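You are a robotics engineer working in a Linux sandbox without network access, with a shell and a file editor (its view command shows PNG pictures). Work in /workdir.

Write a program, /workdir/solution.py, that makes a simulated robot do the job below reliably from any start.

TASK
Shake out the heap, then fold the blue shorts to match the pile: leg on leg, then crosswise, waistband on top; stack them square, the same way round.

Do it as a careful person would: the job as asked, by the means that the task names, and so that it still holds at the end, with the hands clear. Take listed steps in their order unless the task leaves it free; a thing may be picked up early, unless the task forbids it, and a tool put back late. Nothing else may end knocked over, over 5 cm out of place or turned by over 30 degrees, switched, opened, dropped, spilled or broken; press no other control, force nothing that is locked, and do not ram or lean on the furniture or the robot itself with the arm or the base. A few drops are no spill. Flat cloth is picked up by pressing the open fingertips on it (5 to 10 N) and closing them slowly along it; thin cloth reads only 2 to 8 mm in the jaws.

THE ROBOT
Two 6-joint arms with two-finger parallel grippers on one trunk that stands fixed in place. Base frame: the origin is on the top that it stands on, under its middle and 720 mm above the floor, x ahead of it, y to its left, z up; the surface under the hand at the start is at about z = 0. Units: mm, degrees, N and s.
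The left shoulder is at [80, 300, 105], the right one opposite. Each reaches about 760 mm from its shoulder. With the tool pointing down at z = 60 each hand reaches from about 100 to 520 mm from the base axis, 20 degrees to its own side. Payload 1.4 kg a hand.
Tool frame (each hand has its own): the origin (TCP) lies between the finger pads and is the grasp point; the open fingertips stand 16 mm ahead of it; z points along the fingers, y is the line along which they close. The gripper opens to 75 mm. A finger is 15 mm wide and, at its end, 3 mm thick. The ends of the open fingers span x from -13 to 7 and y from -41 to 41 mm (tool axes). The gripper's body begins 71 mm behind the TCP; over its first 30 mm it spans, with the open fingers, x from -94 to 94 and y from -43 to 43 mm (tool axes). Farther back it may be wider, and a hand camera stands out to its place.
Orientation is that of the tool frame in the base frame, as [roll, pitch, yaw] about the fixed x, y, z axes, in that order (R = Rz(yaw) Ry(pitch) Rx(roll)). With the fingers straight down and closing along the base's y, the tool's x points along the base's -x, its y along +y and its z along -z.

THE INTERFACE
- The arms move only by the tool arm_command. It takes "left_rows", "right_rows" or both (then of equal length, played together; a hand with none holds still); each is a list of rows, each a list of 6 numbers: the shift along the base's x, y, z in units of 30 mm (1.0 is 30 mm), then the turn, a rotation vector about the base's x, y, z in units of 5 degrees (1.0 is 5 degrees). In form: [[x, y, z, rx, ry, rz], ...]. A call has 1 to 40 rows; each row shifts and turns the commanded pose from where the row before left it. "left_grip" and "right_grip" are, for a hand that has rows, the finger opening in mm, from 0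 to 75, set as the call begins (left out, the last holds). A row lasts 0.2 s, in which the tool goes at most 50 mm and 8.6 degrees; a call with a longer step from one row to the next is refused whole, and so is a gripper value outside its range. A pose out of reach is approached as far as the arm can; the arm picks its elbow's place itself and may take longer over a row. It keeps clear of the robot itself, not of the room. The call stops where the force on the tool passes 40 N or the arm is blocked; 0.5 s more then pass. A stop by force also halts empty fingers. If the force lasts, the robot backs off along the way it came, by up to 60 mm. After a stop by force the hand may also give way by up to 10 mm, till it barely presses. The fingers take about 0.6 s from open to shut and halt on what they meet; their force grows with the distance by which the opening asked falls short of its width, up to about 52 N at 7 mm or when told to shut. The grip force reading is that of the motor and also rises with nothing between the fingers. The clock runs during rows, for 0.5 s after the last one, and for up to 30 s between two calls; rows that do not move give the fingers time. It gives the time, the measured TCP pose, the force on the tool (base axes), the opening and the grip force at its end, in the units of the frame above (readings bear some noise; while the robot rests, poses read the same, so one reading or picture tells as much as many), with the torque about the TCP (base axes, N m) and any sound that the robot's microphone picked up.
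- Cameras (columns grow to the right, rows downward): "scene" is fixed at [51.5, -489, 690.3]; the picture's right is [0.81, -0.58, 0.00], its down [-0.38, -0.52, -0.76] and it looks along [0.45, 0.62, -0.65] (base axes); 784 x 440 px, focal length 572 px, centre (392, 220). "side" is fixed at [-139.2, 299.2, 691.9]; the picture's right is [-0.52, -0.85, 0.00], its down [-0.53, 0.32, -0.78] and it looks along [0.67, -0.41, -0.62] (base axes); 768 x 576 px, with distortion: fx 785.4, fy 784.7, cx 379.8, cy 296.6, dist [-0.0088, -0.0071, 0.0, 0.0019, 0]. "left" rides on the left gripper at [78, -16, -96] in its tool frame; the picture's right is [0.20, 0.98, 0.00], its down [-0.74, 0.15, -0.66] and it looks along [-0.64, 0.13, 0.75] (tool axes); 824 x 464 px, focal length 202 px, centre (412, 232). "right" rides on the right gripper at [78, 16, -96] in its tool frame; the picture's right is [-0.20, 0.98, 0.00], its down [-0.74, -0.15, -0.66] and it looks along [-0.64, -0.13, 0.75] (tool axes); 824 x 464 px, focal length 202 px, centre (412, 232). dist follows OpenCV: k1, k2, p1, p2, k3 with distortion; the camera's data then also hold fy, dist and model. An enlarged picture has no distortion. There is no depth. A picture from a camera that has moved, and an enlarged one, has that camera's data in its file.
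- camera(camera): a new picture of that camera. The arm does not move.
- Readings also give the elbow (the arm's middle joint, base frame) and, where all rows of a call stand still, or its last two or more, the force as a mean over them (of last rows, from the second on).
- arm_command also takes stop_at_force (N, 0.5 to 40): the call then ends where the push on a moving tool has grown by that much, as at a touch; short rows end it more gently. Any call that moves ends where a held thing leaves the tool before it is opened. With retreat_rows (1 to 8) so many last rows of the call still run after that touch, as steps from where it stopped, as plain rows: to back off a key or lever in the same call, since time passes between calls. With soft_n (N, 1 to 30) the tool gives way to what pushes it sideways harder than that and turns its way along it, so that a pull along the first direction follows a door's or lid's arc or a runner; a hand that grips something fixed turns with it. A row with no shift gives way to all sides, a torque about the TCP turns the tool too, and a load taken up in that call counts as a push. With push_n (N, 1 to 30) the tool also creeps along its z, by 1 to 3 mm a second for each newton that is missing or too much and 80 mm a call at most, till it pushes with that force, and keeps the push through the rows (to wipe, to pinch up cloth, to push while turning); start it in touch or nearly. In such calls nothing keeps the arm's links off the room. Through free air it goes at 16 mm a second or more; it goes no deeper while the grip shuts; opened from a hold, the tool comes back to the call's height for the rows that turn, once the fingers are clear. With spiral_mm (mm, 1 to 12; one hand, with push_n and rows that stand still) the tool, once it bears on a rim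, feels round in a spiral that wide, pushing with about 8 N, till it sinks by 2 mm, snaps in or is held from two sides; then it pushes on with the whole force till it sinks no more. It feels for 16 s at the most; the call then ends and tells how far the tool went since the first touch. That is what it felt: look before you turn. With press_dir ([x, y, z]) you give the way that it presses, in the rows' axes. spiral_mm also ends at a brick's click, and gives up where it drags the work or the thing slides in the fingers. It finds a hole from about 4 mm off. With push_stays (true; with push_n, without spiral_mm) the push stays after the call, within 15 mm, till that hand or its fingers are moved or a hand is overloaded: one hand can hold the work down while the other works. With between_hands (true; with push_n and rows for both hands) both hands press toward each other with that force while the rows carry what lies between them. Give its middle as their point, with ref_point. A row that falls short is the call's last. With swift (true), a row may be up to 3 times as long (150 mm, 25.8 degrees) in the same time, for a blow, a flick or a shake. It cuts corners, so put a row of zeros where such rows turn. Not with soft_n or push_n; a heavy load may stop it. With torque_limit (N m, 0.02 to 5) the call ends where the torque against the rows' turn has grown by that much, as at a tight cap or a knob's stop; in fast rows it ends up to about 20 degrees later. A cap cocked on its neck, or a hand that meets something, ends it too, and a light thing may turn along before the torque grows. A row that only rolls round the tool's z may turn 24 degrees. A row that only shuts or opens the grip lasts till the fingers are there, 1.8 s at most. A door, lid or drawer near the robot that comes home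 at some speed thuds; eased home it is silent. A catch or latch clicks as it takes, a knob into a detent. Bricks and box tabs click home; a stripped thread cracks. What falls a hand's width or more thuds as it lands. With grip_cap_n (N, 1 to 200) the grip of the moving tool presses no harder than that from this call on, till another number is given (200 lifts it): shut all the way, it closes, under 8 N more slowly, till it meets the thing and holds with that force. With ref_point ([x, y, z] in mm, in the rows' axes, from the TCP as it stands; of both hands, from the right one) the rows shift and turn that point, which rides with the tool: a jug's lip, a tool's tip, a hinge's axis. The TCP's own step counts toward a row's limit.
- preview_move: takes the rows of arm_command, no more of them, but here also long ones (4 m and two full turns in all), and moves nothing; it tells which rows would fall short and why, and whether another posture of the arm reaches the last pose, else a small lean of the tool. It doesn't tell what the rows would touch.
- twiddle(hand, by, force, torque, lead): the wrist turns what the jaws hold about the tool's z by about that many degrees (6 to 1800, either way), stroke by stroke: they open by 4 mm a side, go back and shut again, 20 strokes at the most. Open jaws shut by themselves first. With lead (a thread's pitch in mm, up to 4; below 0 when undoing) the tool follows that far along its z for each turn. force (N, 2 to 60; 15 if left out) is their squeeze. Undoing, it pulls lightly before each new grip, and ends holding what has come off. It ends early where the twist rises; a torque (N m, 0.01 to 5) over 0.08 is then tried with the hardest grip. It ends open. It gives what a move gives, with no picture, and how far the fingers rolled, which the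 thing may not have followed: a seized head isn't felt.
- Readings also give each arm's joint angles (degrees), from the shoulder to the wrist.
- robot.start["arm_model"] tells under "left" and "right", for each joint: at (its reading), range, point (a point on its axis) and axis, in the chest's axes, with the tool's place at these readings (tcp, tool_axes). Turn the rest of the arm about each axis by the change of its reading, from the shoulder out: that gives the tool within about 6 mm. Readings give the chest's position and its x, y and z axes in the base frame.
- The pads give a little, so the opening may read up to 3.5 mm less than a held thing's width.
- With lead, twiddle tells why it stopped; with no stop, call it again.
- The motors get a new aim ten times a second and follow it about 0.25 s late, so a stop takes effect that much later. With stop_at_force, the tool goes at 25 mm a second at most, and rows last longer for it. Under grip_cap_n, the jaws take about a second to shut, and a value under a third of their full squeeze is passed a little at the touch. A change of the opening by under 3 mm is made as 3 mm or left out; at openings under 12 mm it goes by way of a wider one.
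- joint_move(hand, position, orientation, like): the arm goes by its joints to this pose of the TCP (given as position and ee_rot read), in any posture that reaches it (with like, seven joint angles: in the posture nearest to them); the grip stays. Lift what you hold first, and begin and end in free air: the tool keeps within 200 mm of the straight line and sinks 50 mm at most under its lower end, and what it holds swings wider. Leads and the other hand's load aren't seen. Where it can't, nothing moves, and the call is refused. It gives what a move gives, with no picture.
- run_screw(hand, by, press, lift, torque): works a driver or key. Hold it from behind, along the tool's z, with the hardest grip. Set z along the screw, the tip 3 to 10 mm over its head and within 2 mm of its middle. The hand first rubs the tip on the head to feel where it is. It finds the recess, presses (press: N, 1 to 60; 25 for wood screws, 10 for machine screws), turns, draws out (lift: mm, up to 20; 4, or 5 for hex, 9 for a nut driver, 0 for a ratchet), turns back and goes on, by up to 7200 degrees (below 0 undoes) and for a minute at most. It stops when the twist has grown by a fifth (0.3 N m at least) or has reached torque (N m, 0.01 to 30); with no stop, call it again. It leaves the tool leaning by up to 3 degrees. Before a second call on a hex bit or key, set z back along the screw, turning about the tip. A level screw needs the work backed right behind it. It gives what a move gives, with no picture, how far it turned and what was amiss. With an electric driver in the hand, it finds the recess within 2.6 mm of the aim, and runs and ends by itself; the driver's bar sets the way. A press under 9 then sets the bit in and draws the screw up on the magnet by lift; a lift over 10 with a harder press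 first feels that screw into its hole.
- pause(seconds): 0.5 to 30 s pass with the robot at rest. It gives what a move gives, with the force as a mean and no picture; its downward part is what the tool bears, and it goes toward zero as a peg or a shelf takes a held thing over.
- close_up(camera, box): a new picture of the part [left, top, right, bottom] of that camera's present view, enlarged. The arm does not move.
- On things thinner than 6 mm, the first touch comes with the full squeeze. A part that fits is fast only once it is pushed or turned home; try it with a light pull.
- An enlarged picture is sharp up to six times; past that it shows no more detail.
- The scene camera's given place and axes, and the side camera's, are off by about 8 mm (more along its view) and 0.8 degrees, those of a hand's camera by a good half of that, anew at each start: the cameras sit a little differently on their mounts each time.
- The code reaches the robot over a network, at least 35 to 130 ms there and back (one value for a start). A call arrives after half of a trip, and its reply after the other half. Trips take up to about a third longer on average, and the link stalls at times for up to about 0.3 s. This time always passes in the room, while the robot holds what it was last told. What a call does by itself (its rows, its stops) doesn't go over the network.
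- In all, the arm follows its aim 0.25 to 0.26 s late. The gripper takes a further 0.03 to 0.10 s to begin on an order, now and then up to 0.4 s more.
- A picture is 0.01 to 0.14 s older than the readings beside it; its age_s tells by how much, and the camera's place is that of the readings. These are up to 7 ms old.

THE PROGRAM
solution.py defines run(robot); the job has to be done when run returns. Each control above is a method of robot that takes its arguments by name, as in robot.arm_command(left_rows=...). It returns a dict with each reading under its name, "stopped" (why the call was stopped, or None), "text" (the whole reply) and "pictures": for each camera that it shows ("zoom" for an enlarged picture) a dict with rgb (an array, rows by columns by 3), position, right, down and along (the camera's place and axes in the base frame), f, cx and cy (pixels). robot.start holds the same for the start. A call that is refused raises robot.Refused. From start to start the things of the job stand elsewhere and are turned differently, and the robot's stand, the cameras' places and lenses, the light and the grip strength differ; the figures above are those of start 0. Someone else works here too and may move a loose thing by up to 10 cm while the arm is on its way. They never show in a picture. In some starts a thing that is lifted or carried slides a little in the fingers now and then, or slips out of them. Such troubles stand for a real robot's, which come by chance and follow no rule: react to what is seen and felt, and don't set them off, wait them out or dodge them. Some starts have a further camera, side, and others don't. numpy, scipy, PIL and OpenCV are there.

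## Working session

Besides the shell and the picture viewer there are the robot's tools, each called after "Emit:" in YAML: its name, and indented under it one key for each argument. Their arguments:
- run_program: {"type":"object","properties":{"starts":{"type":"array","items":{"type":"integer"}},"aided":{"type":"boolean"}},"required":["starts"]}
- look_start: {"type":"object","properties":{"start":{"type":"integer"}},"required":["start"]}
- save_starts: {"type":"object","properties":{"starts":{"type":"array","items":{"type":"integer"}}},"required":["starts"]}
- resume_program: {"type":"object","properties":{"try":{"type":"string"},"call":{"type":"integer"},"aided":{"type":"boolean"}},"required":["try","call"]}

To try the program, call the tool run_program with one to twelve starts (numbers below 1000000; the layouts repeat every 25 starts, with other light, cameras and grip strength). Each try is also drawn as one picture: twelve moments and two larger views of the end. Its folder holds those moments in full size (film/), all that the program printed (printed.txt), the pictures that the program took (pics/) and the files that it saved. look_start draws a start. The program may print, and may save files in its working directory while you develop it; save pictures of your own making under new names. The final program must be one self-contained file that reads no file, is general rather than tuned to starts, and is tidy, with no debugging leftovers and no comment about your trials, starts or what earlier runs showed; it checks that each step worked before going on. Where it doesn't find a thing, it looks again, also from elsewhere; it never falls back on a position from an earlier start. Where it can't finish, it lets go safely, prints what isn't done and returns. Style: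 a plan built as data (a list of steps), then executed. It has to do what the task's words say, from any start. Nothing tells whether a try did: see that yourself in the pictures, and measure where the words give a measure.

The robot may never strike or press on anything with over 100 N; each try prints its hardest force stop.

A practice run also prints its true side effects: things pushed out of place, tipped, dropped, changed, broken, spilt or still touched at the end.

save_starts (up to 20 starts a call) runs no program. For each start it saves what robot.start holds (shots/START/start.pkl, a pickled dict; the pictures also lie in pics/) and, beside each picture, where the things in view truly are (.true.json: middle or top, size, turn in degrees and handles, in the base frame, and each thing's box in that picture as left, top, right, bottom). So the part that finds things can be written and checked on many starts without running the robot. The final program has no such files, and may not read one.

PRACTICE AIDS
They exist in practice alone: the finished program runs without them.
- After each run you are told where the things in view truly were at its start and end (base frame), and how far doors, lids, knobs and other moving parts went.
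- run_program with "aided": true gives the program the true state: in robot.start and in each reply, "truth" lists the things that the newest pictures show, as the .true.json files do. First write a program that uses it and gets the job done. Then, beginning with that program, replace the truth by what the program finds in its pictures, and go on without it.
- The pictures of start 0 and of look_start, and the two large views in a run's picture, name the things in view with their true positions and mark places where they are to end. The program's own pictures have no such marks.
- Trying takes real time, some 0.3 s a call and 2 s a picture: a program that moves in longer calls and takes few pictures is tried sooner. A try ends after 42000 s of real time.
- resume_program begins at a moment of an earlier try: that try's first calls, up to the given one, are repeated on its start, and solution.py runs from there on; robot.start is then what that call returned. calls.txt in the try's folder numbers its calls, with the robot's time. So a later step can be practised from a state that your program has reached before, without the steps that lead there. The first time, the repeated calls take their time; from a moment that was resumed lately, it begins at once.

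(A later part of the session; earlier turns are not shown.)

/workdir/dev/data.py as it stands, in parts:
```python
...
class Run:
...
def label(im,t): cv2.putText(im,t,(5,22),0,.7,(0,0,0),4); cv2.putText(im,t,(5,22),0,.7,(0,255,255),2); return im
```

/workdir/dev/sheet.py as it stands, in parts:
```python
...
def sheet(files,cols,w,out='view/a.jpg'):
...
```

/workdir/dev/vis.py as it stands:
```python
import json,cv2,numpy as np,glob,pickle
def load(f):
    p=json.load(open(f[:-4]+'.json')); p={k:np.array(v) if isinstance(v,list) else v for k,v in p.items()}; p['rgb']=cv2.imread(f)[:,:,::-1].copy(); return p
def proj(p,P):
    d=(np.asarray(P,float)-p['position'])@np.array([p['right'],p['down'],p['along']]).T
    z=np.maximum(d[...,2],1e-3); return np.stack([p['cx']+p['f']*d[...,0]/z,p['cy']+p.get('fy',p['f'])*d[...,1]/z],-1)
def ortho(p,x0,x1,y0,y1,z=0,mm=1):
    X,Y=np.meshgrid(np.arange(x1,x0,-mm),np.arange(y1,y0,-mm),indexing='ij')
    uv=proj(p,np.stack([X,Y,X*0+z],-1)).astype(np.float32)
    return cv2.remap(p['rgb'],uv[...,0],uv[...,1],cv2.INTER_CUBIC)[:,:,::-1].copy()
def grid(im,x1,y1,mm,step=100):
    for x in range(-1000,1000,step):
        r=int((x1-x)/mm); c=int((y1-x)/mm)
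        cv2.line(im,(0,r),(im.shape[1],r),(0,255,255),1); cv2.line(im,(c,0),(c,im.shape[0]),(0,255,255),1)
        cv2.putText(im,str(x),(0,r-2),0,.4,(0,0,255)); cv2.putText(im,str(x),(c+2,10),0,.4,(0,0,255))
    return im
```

```bash
cd /workdir && cat dev/tops.py dev/data.py dev/sheet.py
```

```text
# top-down views of every zoom picture of a camera: tops.py RUN cam cols width starts...
import sys,pickle; sys.path.insert(0,'/workdir/dev')
from vis import *; from sheet import sheet
def calls(d):
    """n -> (n, name, kw, reply, picture file)"""
    f=open(d+'/calls.pkl','rb'); o={}; pics=iter(sorted((p for p in glob.glob(d+'/pics/*.png') if '/000_' not in p),key=lambda p:int(p.split('/')[-1].split('_')[0])))
    while True:
        try: c=pickle.load(f); o[c[0]]=c+((next(pics,None) if c[1] in('camera','close_up') else None),)
        except EOFError: return o
def files(run,*specs): return [calls(f'/workdir/runs/{run}_start{s.split(":")[0]}')[int(n)][4] for s in specs for n in s.split(':')[1].split(',')]
if __name__=='__main__':
    run,cam,cols,w=sys.argv[1:5]; rows=[]
    if cam=='raw': sheet([f[9:] for f in files(run,*sys.argv[5:])],int(cols),int(w)); sys.exit()
    for s in sys.argv[5:]:
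        d=f'runs/{run}_start{s}'; C=calls(d); ims=[]
        for n,name,kw,r,f in C.values():
            if name=='close_up' and kw['camera']==cam and n>19:
                p=load(f); im=ortho(p,50,750,-220,480,0,1.4)
                t=[t for t in r.get('truth',[]) if t['name']=='blue shorts']
                if t and t[0]['top_z']>400: continue
                for i,c in enumerate(t[0]['own_corners']+[t[0]['neck']] if t else []): cv2.putText(im,'0123n'[i],(int((480-c[1])/1.4)-5,int((750-c[0])/1.4)+5),0,.6,(0,0,255),2)
                cv2.putText(im,f"{s} #{n} {t[0]['lies_open'] if t else ''}",(5,22),0,.7,(0,255,255),2); ims.append(im)
        rows+=(ims+[im*0]*9)[:int(cols)]
    sheet(rows,int(cols),int(w))
import sys,os,time; sys.path.insert(0,'/workdir/dev')
from tops import *; from core import *
np.set_printoptions(suppress=True,precision=1,linewidth=200)
class Run:
    def __init__(s,run,start):
        s.d=f'/workdir/runs/{run}_start{start}'; s.C=calls(s.d); s.start=start; s.marks=None; s.cache=pickle.load(open(s.d+'/poses.pkl','rb')) if os.path.exists(s.d+'/poses.pkl') else {}
        s.shots=[n for n,c in s.C.items() if c[1]=='camera']; s.zooms=[n for n,c in s.C.items() if c[1]=='close_up']; s.ref=s.shots[:7]
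    def raw(s,n): return Picture(load(s.C[n][4]),s.C[n][2]['camera'])
    def survey(s):
        s.marks=[Landmarks(s.raw(n)) for n in s.ref]
        if s.ref[0] in s.cache:
            for n,m in zip(s.ref,s.marks): m.picture.place,m.picture.axes=s.cache[n]
        else:
            s.inl=true_up(s.marks)
            for n,m in zip(s.ref,s.marks): s.cache[n]=m.picture.place,m.picture.axes
    def pic(s,n):
        p=s.raw(n); m=max(k for k in s.shots if k<=n and s.C[k][2]['camera']==p.name)
        if m not in s.cache:
            if not s.marks: s.survey()
            if m not in s.cache: q=s.raw(m); s.inl=true_up([Landmarks(q)],s.marks); s.cache[m]=q.place,q.axes
            pickle.dump(s.cache,open(s.d+'/poses.pkl','wb'))
        p.place,p.axes=s.cache[m]; return p
    def truth(s,n,name='blue shorts'):
        for k in range(n,-1,-1):
            for t in s.C[k][3].get('truth') or []:
                if t['name']==name and not(name=='folded shorts' and t['centre'][2]<25): return t
def show(g,rgb): return np.ascontiguousarray(rgb[::-1,::-1,::-1])
def px(g,p): return (2*g.half-g.cells(p))[...,::-1].round().astype(np.int32)
def mark(im,g,p,t,col=(0,0,255)): x,y=px(g,p); cv2.circle(im,(int(x),int(y)),2,col,-1); cv2.putText(im,t,(int(x)+3,int(y)),0,.6,col,2)
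def poly(im,g,P,col=(0,255,255),closed=True): cv2.polylines(im,[px(g,np.array(P))],closed,col,1)
def rect(t): return np.array(t['centre'][:2])+np.array([[1,1],[1,-1],[-1,-1],[-1,1]])*t['size'][:2]/2@spin(2,t['yaw'])[:2,:2].T
def label(im,t): cv2.putText(im,t,(5,22),0,.7,(0,0,0),4); cv2.putText(im,t,(5,22),0,.7,(0,255,255),2); return im
import sys,glob,cv2,numpy as np,os
def sheet(files,cols,w,out='view/a.jpg'):
    ims=[]
    for f in files:
        im=cv2.imread(f) if isinstance(f,str) else f
        h=int(w*.6) if len({(cv2.imread(g) if isinstance(g,str) else g).shape for g in files[:6]})>1 else int(w*im.shape[0]/im.shape[1]) if not ims else ims[0].shape[0]
        s=min(w/im.shape[1],h/im.shape[0]); r=cv2.resize(im,None,fx=s,fy=s,interpolation=cv2.INTER_AREA)[:h,:w]; c=np.zeros((h,w,3),np.uint8); c[:r.shape[0],:r.shape[1]]=r
        if isinstance(f,str): cv2.putText(c,(f.split('/')[1].split('_')[-1][5:]+' ' if f.startswith('runs') else '')+os.path.basename(f)[:-4],(3,15),0,.5,(0,0,255),2)
        ims.append(c)
    while len(ims)%cols: ims.append(ims[0]*0)
    cv2.imwrite(out,np.vstack([np.hstack(ims[i:i+cols]) for i in range(0,len(ims),cols)]))
if __name__=='__main__': sheet(sys.argv[3:],int(sys.argv[1]),int(sys.argv[2]))
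```

```bash
cd /workdir && rm -f view/a.jpg && python3 dev/tops.py 010 left 5 390 10 23 4 6 && ls runs/010_start10 runs/010_start10/film
```

```text
runs/010_start10:
calls.pkl
calls.txt
film
film.png
log.txt
pics
poses.pkl
printed.txt
solution.py

runs/010_start10/film:
00_0s.png
01_16s.png
02_35s.png
03_45s.png
04_56s.png
05_68s.png
06_84s.png
07_100s.png
08_117s.png
09_124s.png
10_148s.png
11_169s.png
```

View /workdir/start0/pics/000_scene.png

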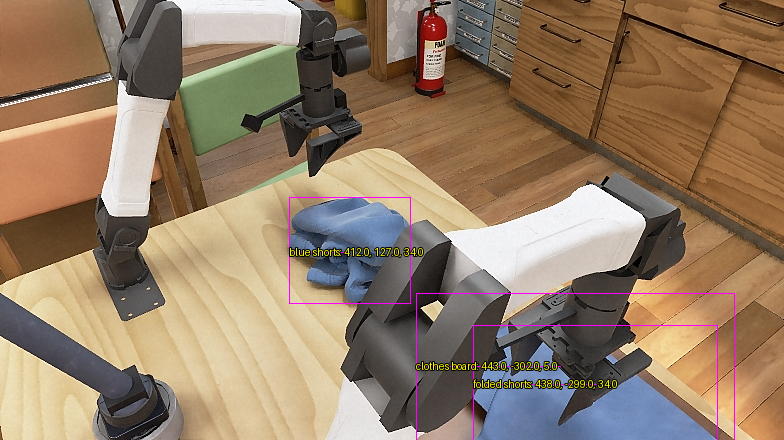

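View /workdir/start0/pics/000_side.png

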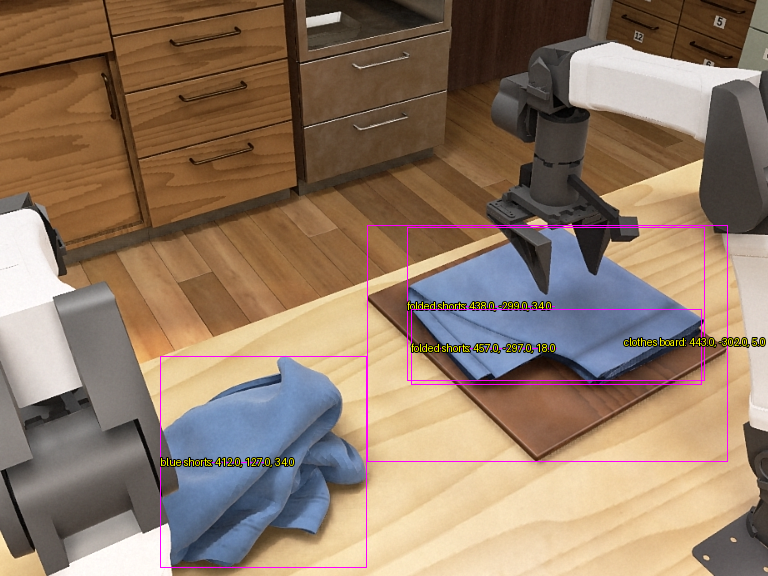

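View /workdir/view/a.jpg

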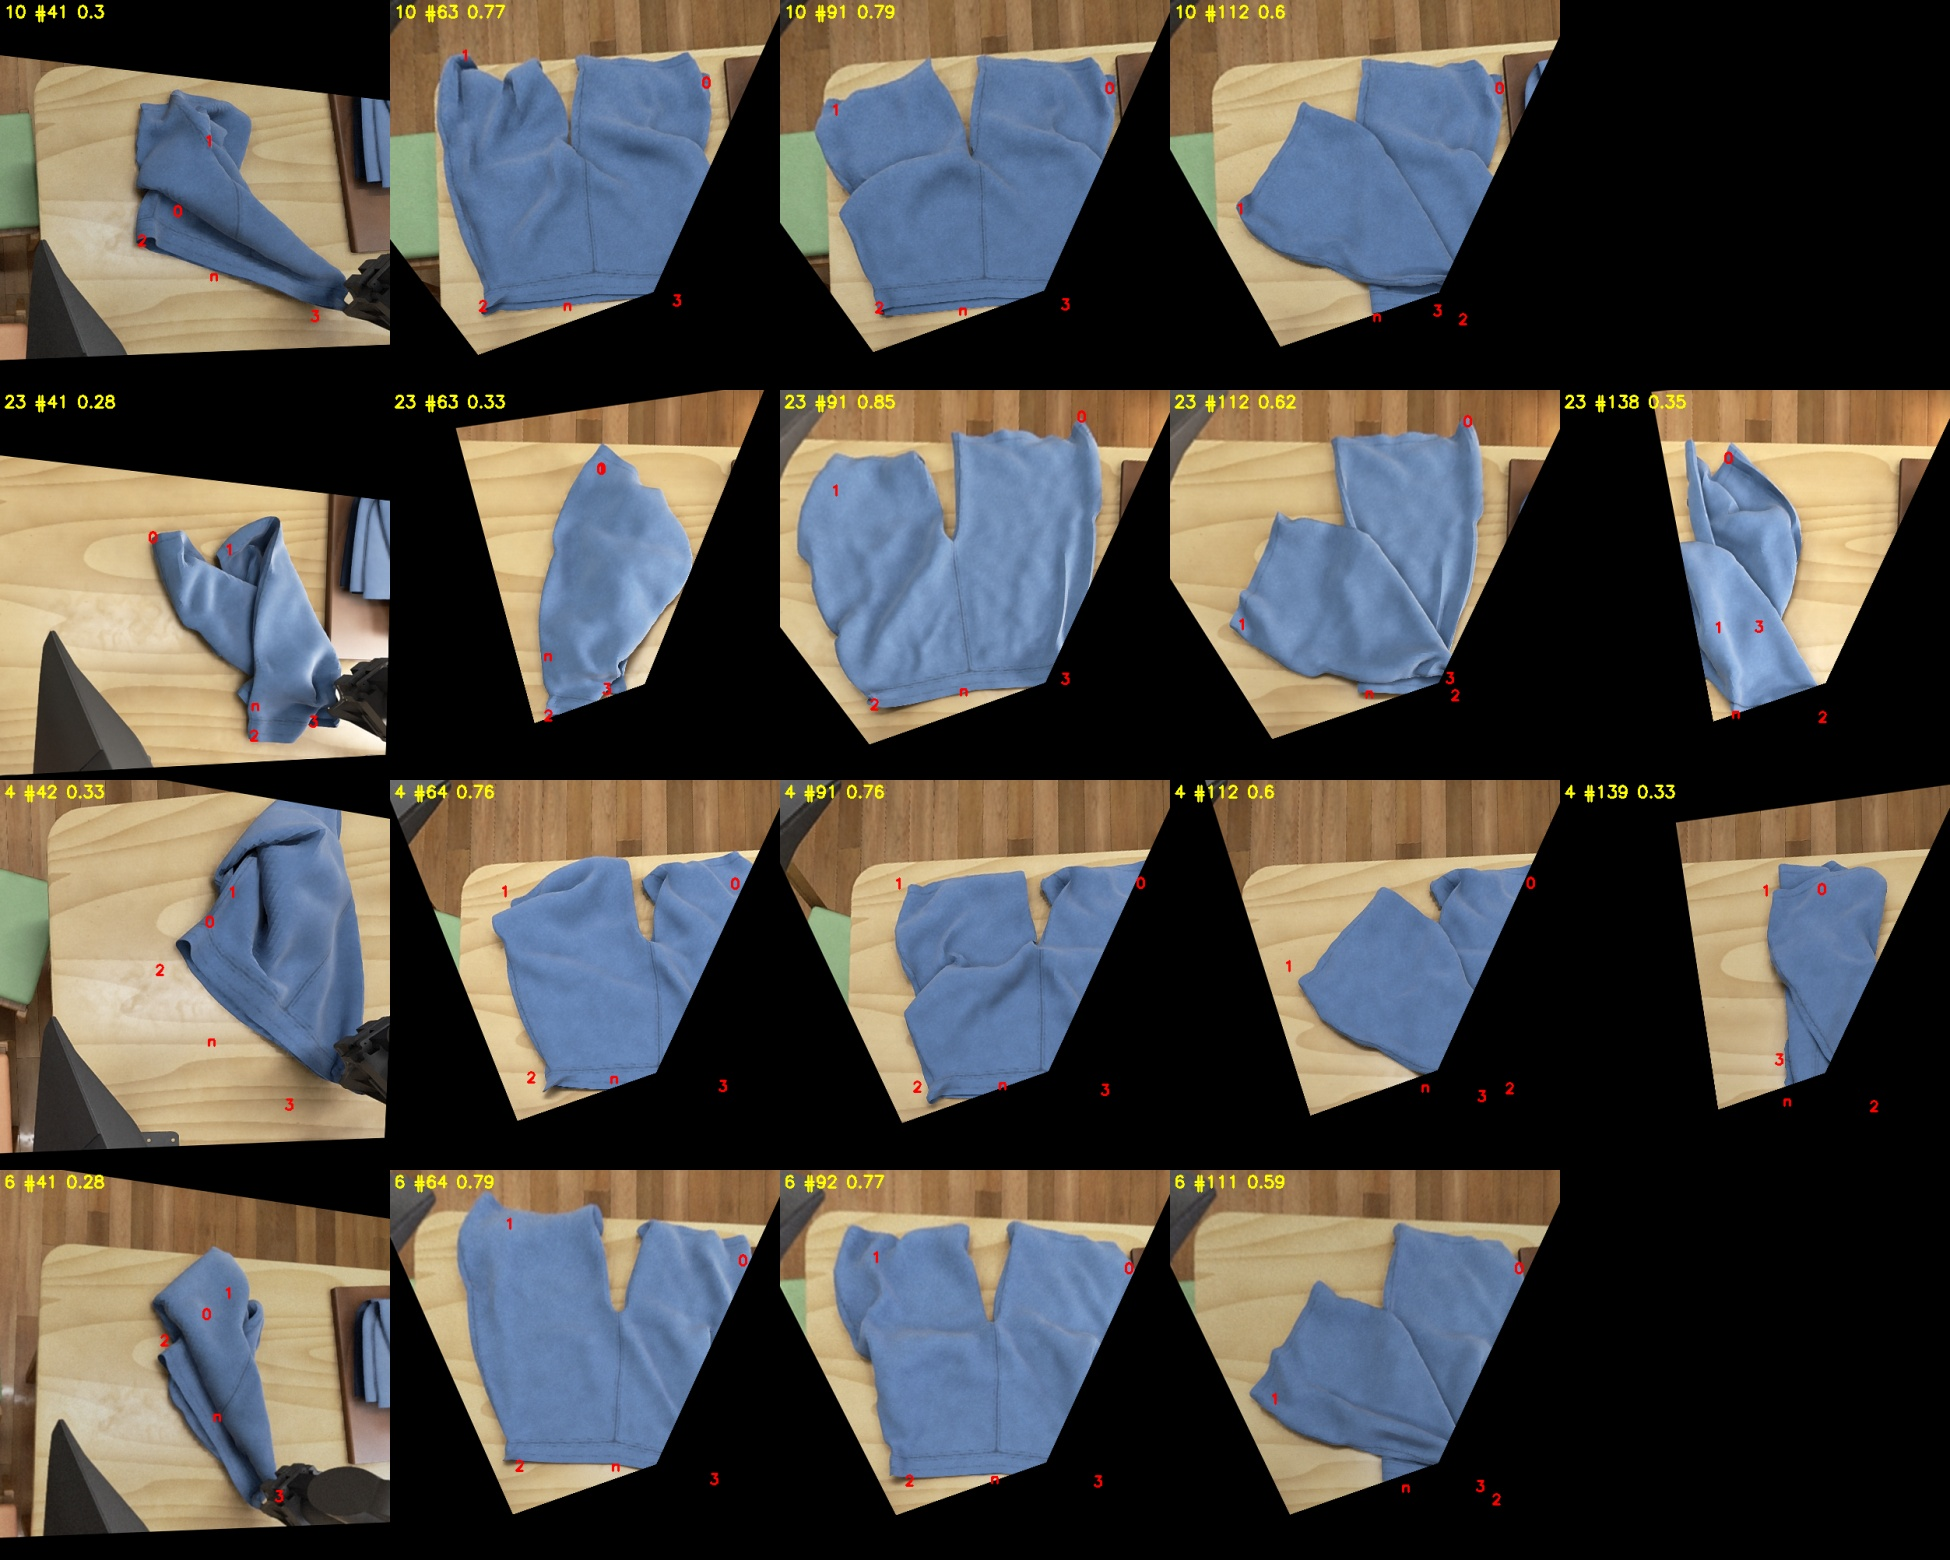

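```bash
cd /workdir && tail -42 runs/010_start4/log.txt | cut -c1-260; for s in 25 33 12 9 10 23 4 6 5 20 3 11; do echo "== $s"; grep -A1 '^pressed' runs/010_start$s/log.txt | grep '^#' | sed -E 's/real=[0-9]+ cpu=[0-9.]+ arm_command//; s/\[[^]]*\]//g' | tr '\n' ' '; echo; done
```

```text
#110 t=146.3 real=2874 cpu=0.00 1  L[250. 179. 488.] F[ 0.  2. -1.] w75.0 R[ 414. -296.  406.] F[-1.  1. -2.] w74.6 
#111 t=None real=2875 cpu=0.00 camera left ([[563, -168, 5], [414, 268, 2], [194, -129, 29], [179, -79, 5], [196, 22, 22]], 0.6, 35.0)
#112 t=None real=2876 cpu=0.00 close_up left [500, 0, 824, 221] ([[563, -168, 5], [414, 268, 2], [194, -129, 29], [179, -79, 5], [196, 22, 22]], 0.6, 35.0)
#113 t=None real=2877 cpu=0.00 camera right ([[563, -168, 5], [414, 268, 2], [194, -129, 29], [179, -79, 5], [196, 22, 22]], 0.6, 35.0)
#114 t=None real=2878 cpu=0.00 close_up right [148, 69, 409, 287] ([[563, -168, 5], [414, 268, 2], [194, -129, 29], [179, -79, 5], [196, 22, 22]], 0.6, 35.0)
pinch 9.7 [[ -76.    9.  123.   44.   -8.  115.]
 [  42.    3.  129.   56.  -32. -104.]] {0: 170, 1: 170}
#115 t=151.6 real=2890 cpu=0.18 21 {'left_grip': 65, 'right_grip': 65, 'swift': True} L[195.   8.  67.] F[ 0. -0.  1.] w64.9 R[ 200. -103.   64.] F[-0. -0.  1.] w64.6 
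#116 t=152.4 real=2892 cpu=0.00 1  L[197.   1.  60.] F[-0. -0.  1.] w64.9 R[ 202. -101.   63.] F[-0. -0.  0.] w64.6 
#117 t=None real=2894 cpu=0.00 camera left ([[563, -168, 5], [414, 268, 2], [194, -129, 29], [179, -79, 5], [196, 22, 22]], 0.6, 35.0)
tip 0 [186.1  23.7] seen [ 3.1 18.1]
#118 t=None real=2895 cpu=0.02 camera right ([[563, -168, 5], [414, 268, 2], [194, -129, 29], [179, -79, 5], [196, 22, 22]], 0.6, 35.0)
tip 1 [ 174.3 -112.7] seen [-10.3  19.7]
#119 t=154.3 real=2916 cpu=0.04 5  L[199.  20.  26.] F[ 0. -2. -0.] w64.9 R[196. -88.  36.] F[2. 1. 1.] w64.6 
#120 t=155.1 real=2930 cpu=0.00 1  L[202.  19.  40.] F[ 0. -1.  0.] w64.9 R[193. -86.  34.] F[1. 1. 1.] w64.6 
#121 t=156.0 real=2943 cpu=0.00 1  L[202.  21.  39.] F[ 1. -1. -0.] w64.9 R[193. -85.  34.] F[ 2. -0.  0.] w64.6 
lag [[ 0.   0.3 -0.2  0.6  0.4  0.3]
 [ 0.2 -0.3 -0.1  0.6 -0.2 -0.2]] bias [[-0.1 -0.9  0.5 -0.1 -1.2 -0.9]
 [ 0.4 -1.   1.3 -1.5 -1.1  1.1]]
#122 t=158.2 real=2985 cpu=0.03 8  L[197.  32.  17.] F[-1.  3. 14.] w64.8 R[190. -85.  24.] F[ 1. -4. 22.] w64.3 
pressed {0: array([-3.4, 10.4,  1.9]), 1: array([-0.2,  0.4, 10.8])}
#123 t=163.8 real=3129 cpu=0.00 1 {'left_grip': 0, 'right_grip': 0} L[202.  24.  18.] F[-0. -0. 11.] w7.3 R[205. -68.  23.] F[ 1. -1. 16.] w8.7 
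#124 t=None real=3132 cpu=0.00 camera left ([[563, -168, 5], [414, 268, 2], [210, -93, 39], [171, -70, 2], [196, 14, 20]], 0.59, 39.0)
#125 t=None real=3135 cpu=0.00 camera right ([[563, -168, 5], [414, 268, 2], [210, -93, 39], [171, -70, 2], [196, 14, 20]], 0.59, 39.0)
#126 t=165.6 real=3169 cpu=0.02 5  L[200.  23.  54.] F[ 0. -0. -2.] w7.1 R[191. -84.  56.] F[-1.  1. -1.] w8.3 
#127 t=169.0 real=3233 cpu=0.11 13 {'swift': True} L[412. 161. 542.] F[ 0. -5. -0.] w6.8 R[407.  13. 570.] F[-1.  4. -3.] w7.8 
#128 t=172.0 real=3288 cpu=0.02 12 {'swift': True} L[422. 162. 534.] F[-0. -5. -2.] w6.6 R[422.  15. 558.] F[-1.  4. -0.] w7.8 
span 125.06887427186739
#129 t=None real=3291 cpu=0.00 camera scene ([[346, 97, 65], [455, 196, 195], [416, 4, 541], [373, 132, 474], [410, 156, 536]], 0.09, 567.0)
#130 t=None real=3293 cpu=0.00 camera left ([[349, 65, 68], [461, 184, 190], [416, 4, 541], [372, 137, 474], [410, 156, 536]], 0.09, 567.0)
#131 t=None real=3296 cpu=0.00 camera right ([[367, 38, 68], [468, 175, 188], [416, 4, 541], [372, 132, 474], [410, 156, 536]], 0.09, 567.0)
#132 t=174.1 real=3328 cpu=0.04 6 {'swift': True} L[572. 106. 474.] F[-0. -4. -2.] w6.6 R[563. -41. 510.] F[-3.  3. -5.] w7.8 
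#133 t=179.2 real=3419 cpu=0.18 22 {'swift': True} L[179.  82.  32.] F[ 2. -4. -0.] w6.1 R[156. -37.  30.] F[2. 5. 1.] w8.3  the right forearm leant on something, up to 4 N
#134 t=180.4 real=3438 cpu=0.00 1 {'left_grip': 55, 'right_grip': 55} L[176.  97.  26.] F[ 0. -2.  1.] w55.1 R[148. -53.  28.] F[1. 2. 0.] w54.6 
#135 t=181.8 real=3456 cpu=0.04 4  L[178. 103.  90.] F[-0.  0. -1.] w55.1 R[144. -62.  91.] F[ 0. -1. -1.] w54.6 
#136 t=186.8 real=3468 cpu=0.04 21 {'left_grip': 75, 'right_grip': 75, 'swift': True} L[251. 176. 486.] F[ 0.  0. -1.] w75.0 R[ 414. -292.  405.] F[-1.  1. -2.] w74.6 
#137 t=187.6 real=3469 cpu=0.00 1  L[252. 177. 486.] F[-0. -0.  0.] w75.0 R[ 414. -292.  406.] F[-1.  1. -3.] w74.6 
#138 t=None real=3470 cpu=0.00 camera left ([[552, 11, 1], [549, 111, 14], [162, -84, 29], [245, 88, 1], [171, 72, 31]], 0.33, 49.0)
#139 t=None real=3471 cpu=0.00 close_up left [489, 0, 824, 153] ([[552, 11, 1], [549, 111, 14], [162, -84, 29], [245, 88, 1], [171, 72, 31]], 0.33, 49.0)
#140 t=None real=3472 cpu=0.00 camera right ([[552, 11, 1], [549, 111, 14], [162, -84, 29], [245, 88, 1], [171, 72, 31]], 0.33, 49.0)
#141 t=None real=3473 cpu=0.00 close_up right [112, 97, 381, 272] ([[552, 11, 1], [549, 111, 14], [162, -84, 29], [245, 88, 1], [171, 72, 31]], 0.33, 49.0)
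#142 t=None real=3474 cpu=0.00 camera scene ([[552, 11, 1], [549, 111, 14], [162, -84, 29], [245, 88, 1], [171, 72, 31]], 0.33, 49.0)
== 25
#27 t=24.7 real=383 cpu=0.00 1 {'right_grip': 0} L F w75.0 R F w3.6  #39 t=44.1 real=1073 cpu=0.00 1 {'left_grip': 0} L F w5.3 R F w3.4  #65 t=79.6 real=1905 cpu=0.00 1 {'left_grip': 0, 'right_grip': 0} L F w8.2 R F w4.0  #92 t=113.3 real=2613 cpu=0.00 1 {'left_grip': 0} L F w2.0 R F w75.0  #112 t=140.5 real=3051 cpu=0.00 1 {'left_grip': 0, 'right_grip': 0} L F w6.5 R F w7.9  
== 33
#26 t=24.5 real=347 cpu=0.00 1 {'right_grip': 0, 'grip_cap_n': 50} L F w74.9 R F w6.2  #40 t=41.5 real=963 cpu=0.00 1 {'left_grip': 0, 'grip_cap_n': 50} L F w5.5 R F w2.7  #67 t=76.0 real=1797 cpu=0.00 1 {'left_grip': 0, 'right_grip': 0, 'grip_cap_n': 50} L F w7.4 R F w3.1  #92 t=105.0 real=2214 cpu=0.00 1 {'left_grip': 0, 'grip_cap_n': 50} L F w4.7 R F w74.9  #113 t=133.6 real=2686 cpu=0.00 1 {'left_grip': 0, 'right_grip': 0, 'grip_cap_n': 50} L F w4.7 R F w2.7  
== 12
#25 t=19.9 real=195 cpu=0.00 1 {'left_grip': 0} L F w6.6 R F w75.0  #38 t=34.6 real=742 cpu=0.00 1 {'right_grip': 0} L F w6.2 R F w7.0  
== 9
#25 t=19.5 real=229 cpu=0.00 1 {'left_grip': 0, 'grip_cap_n': 50} L F w6.7 R F w75.0  #39 t=34.6 real=804 cpu=0.00 1 {'right_grip': 0, 'grip_cap_n': 50} L F w5.3 R F w2.5  #66 t=66.7 real=1549 cpu=0.00 1 {'left_grip': 0, 'right_grip': 0, 'grip_cap_n': 50} L F w4.4 R F w5.3  #93 t=98.7 real=2089 cpu=0.00 1 {'left_grip': 0, 'grip_cap_n': 50} L F w4.4 R F w75.0  #114 t=123.4 real=2468 cpu=0.00 1 {'left_grip': 0, 'right_grip': 0, 'grip_cap_n': 50} L F w9.9 R F w6.2  
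== 10
#26 t=24.2 real=254 cpu=0.00 1 {'right_grip': 0} L F w75.0 R F w3.8  #48 t=60.4 real=1221 cpu=0.00 1 {'left_grip': 0} L F w4.0 R F w2.0  #75 t=94.6 real=1910 cpu=0.00 1 {'left_grip': 0, 'right_grip': 0} L F w7.2 R F w3.2  #102 t=128.0 real=2412 cpu=0.00 1 {'left_grip': 0} L F w7.4 R F w75.0  #123 t=153.6 real=2787 cpu=0.00 1 {'left_grip': 0, 'right_grip': 0} L F w2.3 R F w2.9  
== 23
#26 t=22.6 real=273 cpu=0.00 1 {'right_grip': 0, 'grip_cap_n': 50} L F w75.0 R F w2.9  #48 t=58.6 real=1544 cpu=0.00 1 {'left_grip': 0, 'grip_cap_n': 50} L F w2.7 R F w2.5  #75 t=96.9 real=2237 cpu=0.00 1 {'left_grip': 0, 'right_grip': 0, 'grip_cap_n': 50} L F w3.0 R F w2.2  #102 t=136.6 real=2818 cpu=0.00 1 {'left_grip': 0, 'grip_cap_n': 50} L F w5.7 R F w75.0  #122 t=162.5 real=3147 cpu=0.00 1 {'left_grip': 0, 'right_grip': 0, 'grip_cap_n': 50} L F w9.0 R F w2.3  
== 4
#27 t=25.1 real=468 cpu=0.00 1 {'right_grip': 0} L F w75.0 R F w7.1  #49 t=64.5 real=1570 cpu=0.00 1 {'left_grip': 0} L F w4.9 R F w5.1  #75 t=97.5 real=2105 cpu=0.00 1 {'left_grip': 0, 'right_grip': 0} L F w4.9 R F w5.3  #102 t=135.1 real=2721 cpu=0.00 1 {'left_grip': 0} L F w6.5 R F w74.6  #123 t=163.8 real=3129 cpu=0.00 1 {'left_grip': 0, 'right_grip': 0} L F w7.3 R F w8.7  
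== 6
#26 t=20.7 real=235 cpu=0.00 1 {'right_grip': 0, 'grip_cap_n': 50} L F w75.1 R F w4.1  #49 t=57.9 real=1352 cpu=0.00 1 {'left_grip': 0, 'grip_cap_n': 50} L F w1.7 R F w3.8  #76 t=89.1 real=1903 cpu=0.00 1 {'left_grip': 0, 'right_grip': 0, 'grip_cap_n': 50} L F w4.1 R F w4.1  #101 t=118.3 real=2353 cpu=0.00 1 {'left_grip': 0, 'grip_cap_n': 50} L F w4.6 R F w75.1  #120 t=142.2 real=2720 cpu=0.00 1 {'left_grip': 0, 'right_grip': 0, 'grip_cap_n': 50} L F w7.5 R F w0.6  
== 5
#27 t=25.0 real=254 cpu=0.00 1 {'right_grip': 0} L F w75.1 R F w3.1  #49 t=60.4 real=1184 cpu=0.00 1 {'left_grip': 0} L F w6.1 R F w1.7  #75 t=98.1 real=1931 cpu=0.00 1 {'left_grip': 0, 'right_grip': 0} L F w3.7 R F w5.1  #100 t=129.3 real=2393 cpu=0.00 1 {'left_grip': 0} L F w2.7 R F w74.8  #120 t=157.6 real=2828 cpu=0.00 1 {'left_grip': 0, 'right_grip': 0} L F w8.2 R F w4.4  
== 20
#27 t=21.5 real=207 cpu=0.00 1 {'right_grip': 0, 'grip_cap_n': 50} L F w75.1 R F w2.7  #48 t=56.5 real=1170 cpu=0.00 1 {'left_grip': 0, 'grip_cap_n': 50} L F w4.3 R F w1.9  #75 t=88.7 real=1766 cpu=0.00 1 {'left_grip': 0, 'right_grip': 0, 'grip_cap_n': 50} L F w3.8 R F w3.2  #101 t=119.4 real=2252 cpu=0.00 1 {'left_grip': 0, 'grip_cap_n': 50} L F w6.8 R F w74.8  #121 t=147.2 real=2680 cpu=0.00 1 {'left_grip': 0, 'right_grip': 0, 'grip_cap_n': 50} L F w7.3 R F w5.9  
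== 3
#27 t=26.2 real=373 cpu=0.00 1 {'right_grip': 0} L F w74.9 R F w5.9  #49 t=61.3 real=1378 cpu=0.00 1 {'left_grip': 0} L F w1.6 R F w3.1  #76 t=95.2 real=1973 cpu=0.00 1 {'left_grip': 0, 'right_grip': 0} L F w4.3 R F w3.9  #103 t=129.0 real=2514 cpu=0.00 1 {'left_grip': 0} L F w4.7 R F w74.5  #122 t=152.6 real=2849 cpu=0.00 1 {'left_grip': 0, 'right_grip': 0} L F w8.6 R F w3.5  
== 11
#26 t=24.3 real=346 cpu=0.00 1 {'right_grip': 0, 'grip_cap_n': 50} L F w75.0 R F w3.4  #48 t=62.1 real=1462 cpu=0.00 1 {'left_grip': 0, 'grip_cap_n': 50} L F w2.9 R F w3.0  #75 t=97.6 real=2081 cpu=0.00 1 {'left_grip': 0, 'right_grip': 0, 'grip_cap_n': 50} L F w7.2 R F w4.9  #100 t=131.2 real=2637 cpu=0.00 1 {'left_grip': 0, 'grip_cap_n': 50} L F w8.6 R F w75.0  #121 t=154.1 real=2981 cpu=0.00 1 {'left_grip': 0, 'right_grip': 0, 'grip_cap_n': 50} L F w7.8 R F w8.7  
```

```bash
cd /workdir && rm -f view/a.jpg && cat > dev/t.py <<'E'
from data import *
ims=[]
for s,ns in [(4,(117,124,118,125)),(6,(115,121,116,122)),(5,(115,121,116,122)),(20,(116,122,117,123)),(11,(115,122,116,123))]:
    R=Run('010',s); sh=[n for n in R.shots if 112<n<127 and R.C[n][2]['camera']!='scene']
    cl=[n for n,c in R.C.items() if c[1]=='arm_command' and c[2].get('left_grip')==0][-1]
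    b=[n for n in R.shots if n<cl][-2:]; a=[n for n in R.shots if n>cl][:2]
    for n in (b[0],a[0],b[1],a[1]):
        im=cv2.imread(R.C[n][4])[100:340,252:572]; ims.append(label(cv2.resize(im,None,fx=1.5,fy=1.5,interpolation=cv2.INTER_CUBIC),f'{s}:{n}'))
sheet(ims,4,480)
E
python3 dev/t.py
```

```text
(no output)
```

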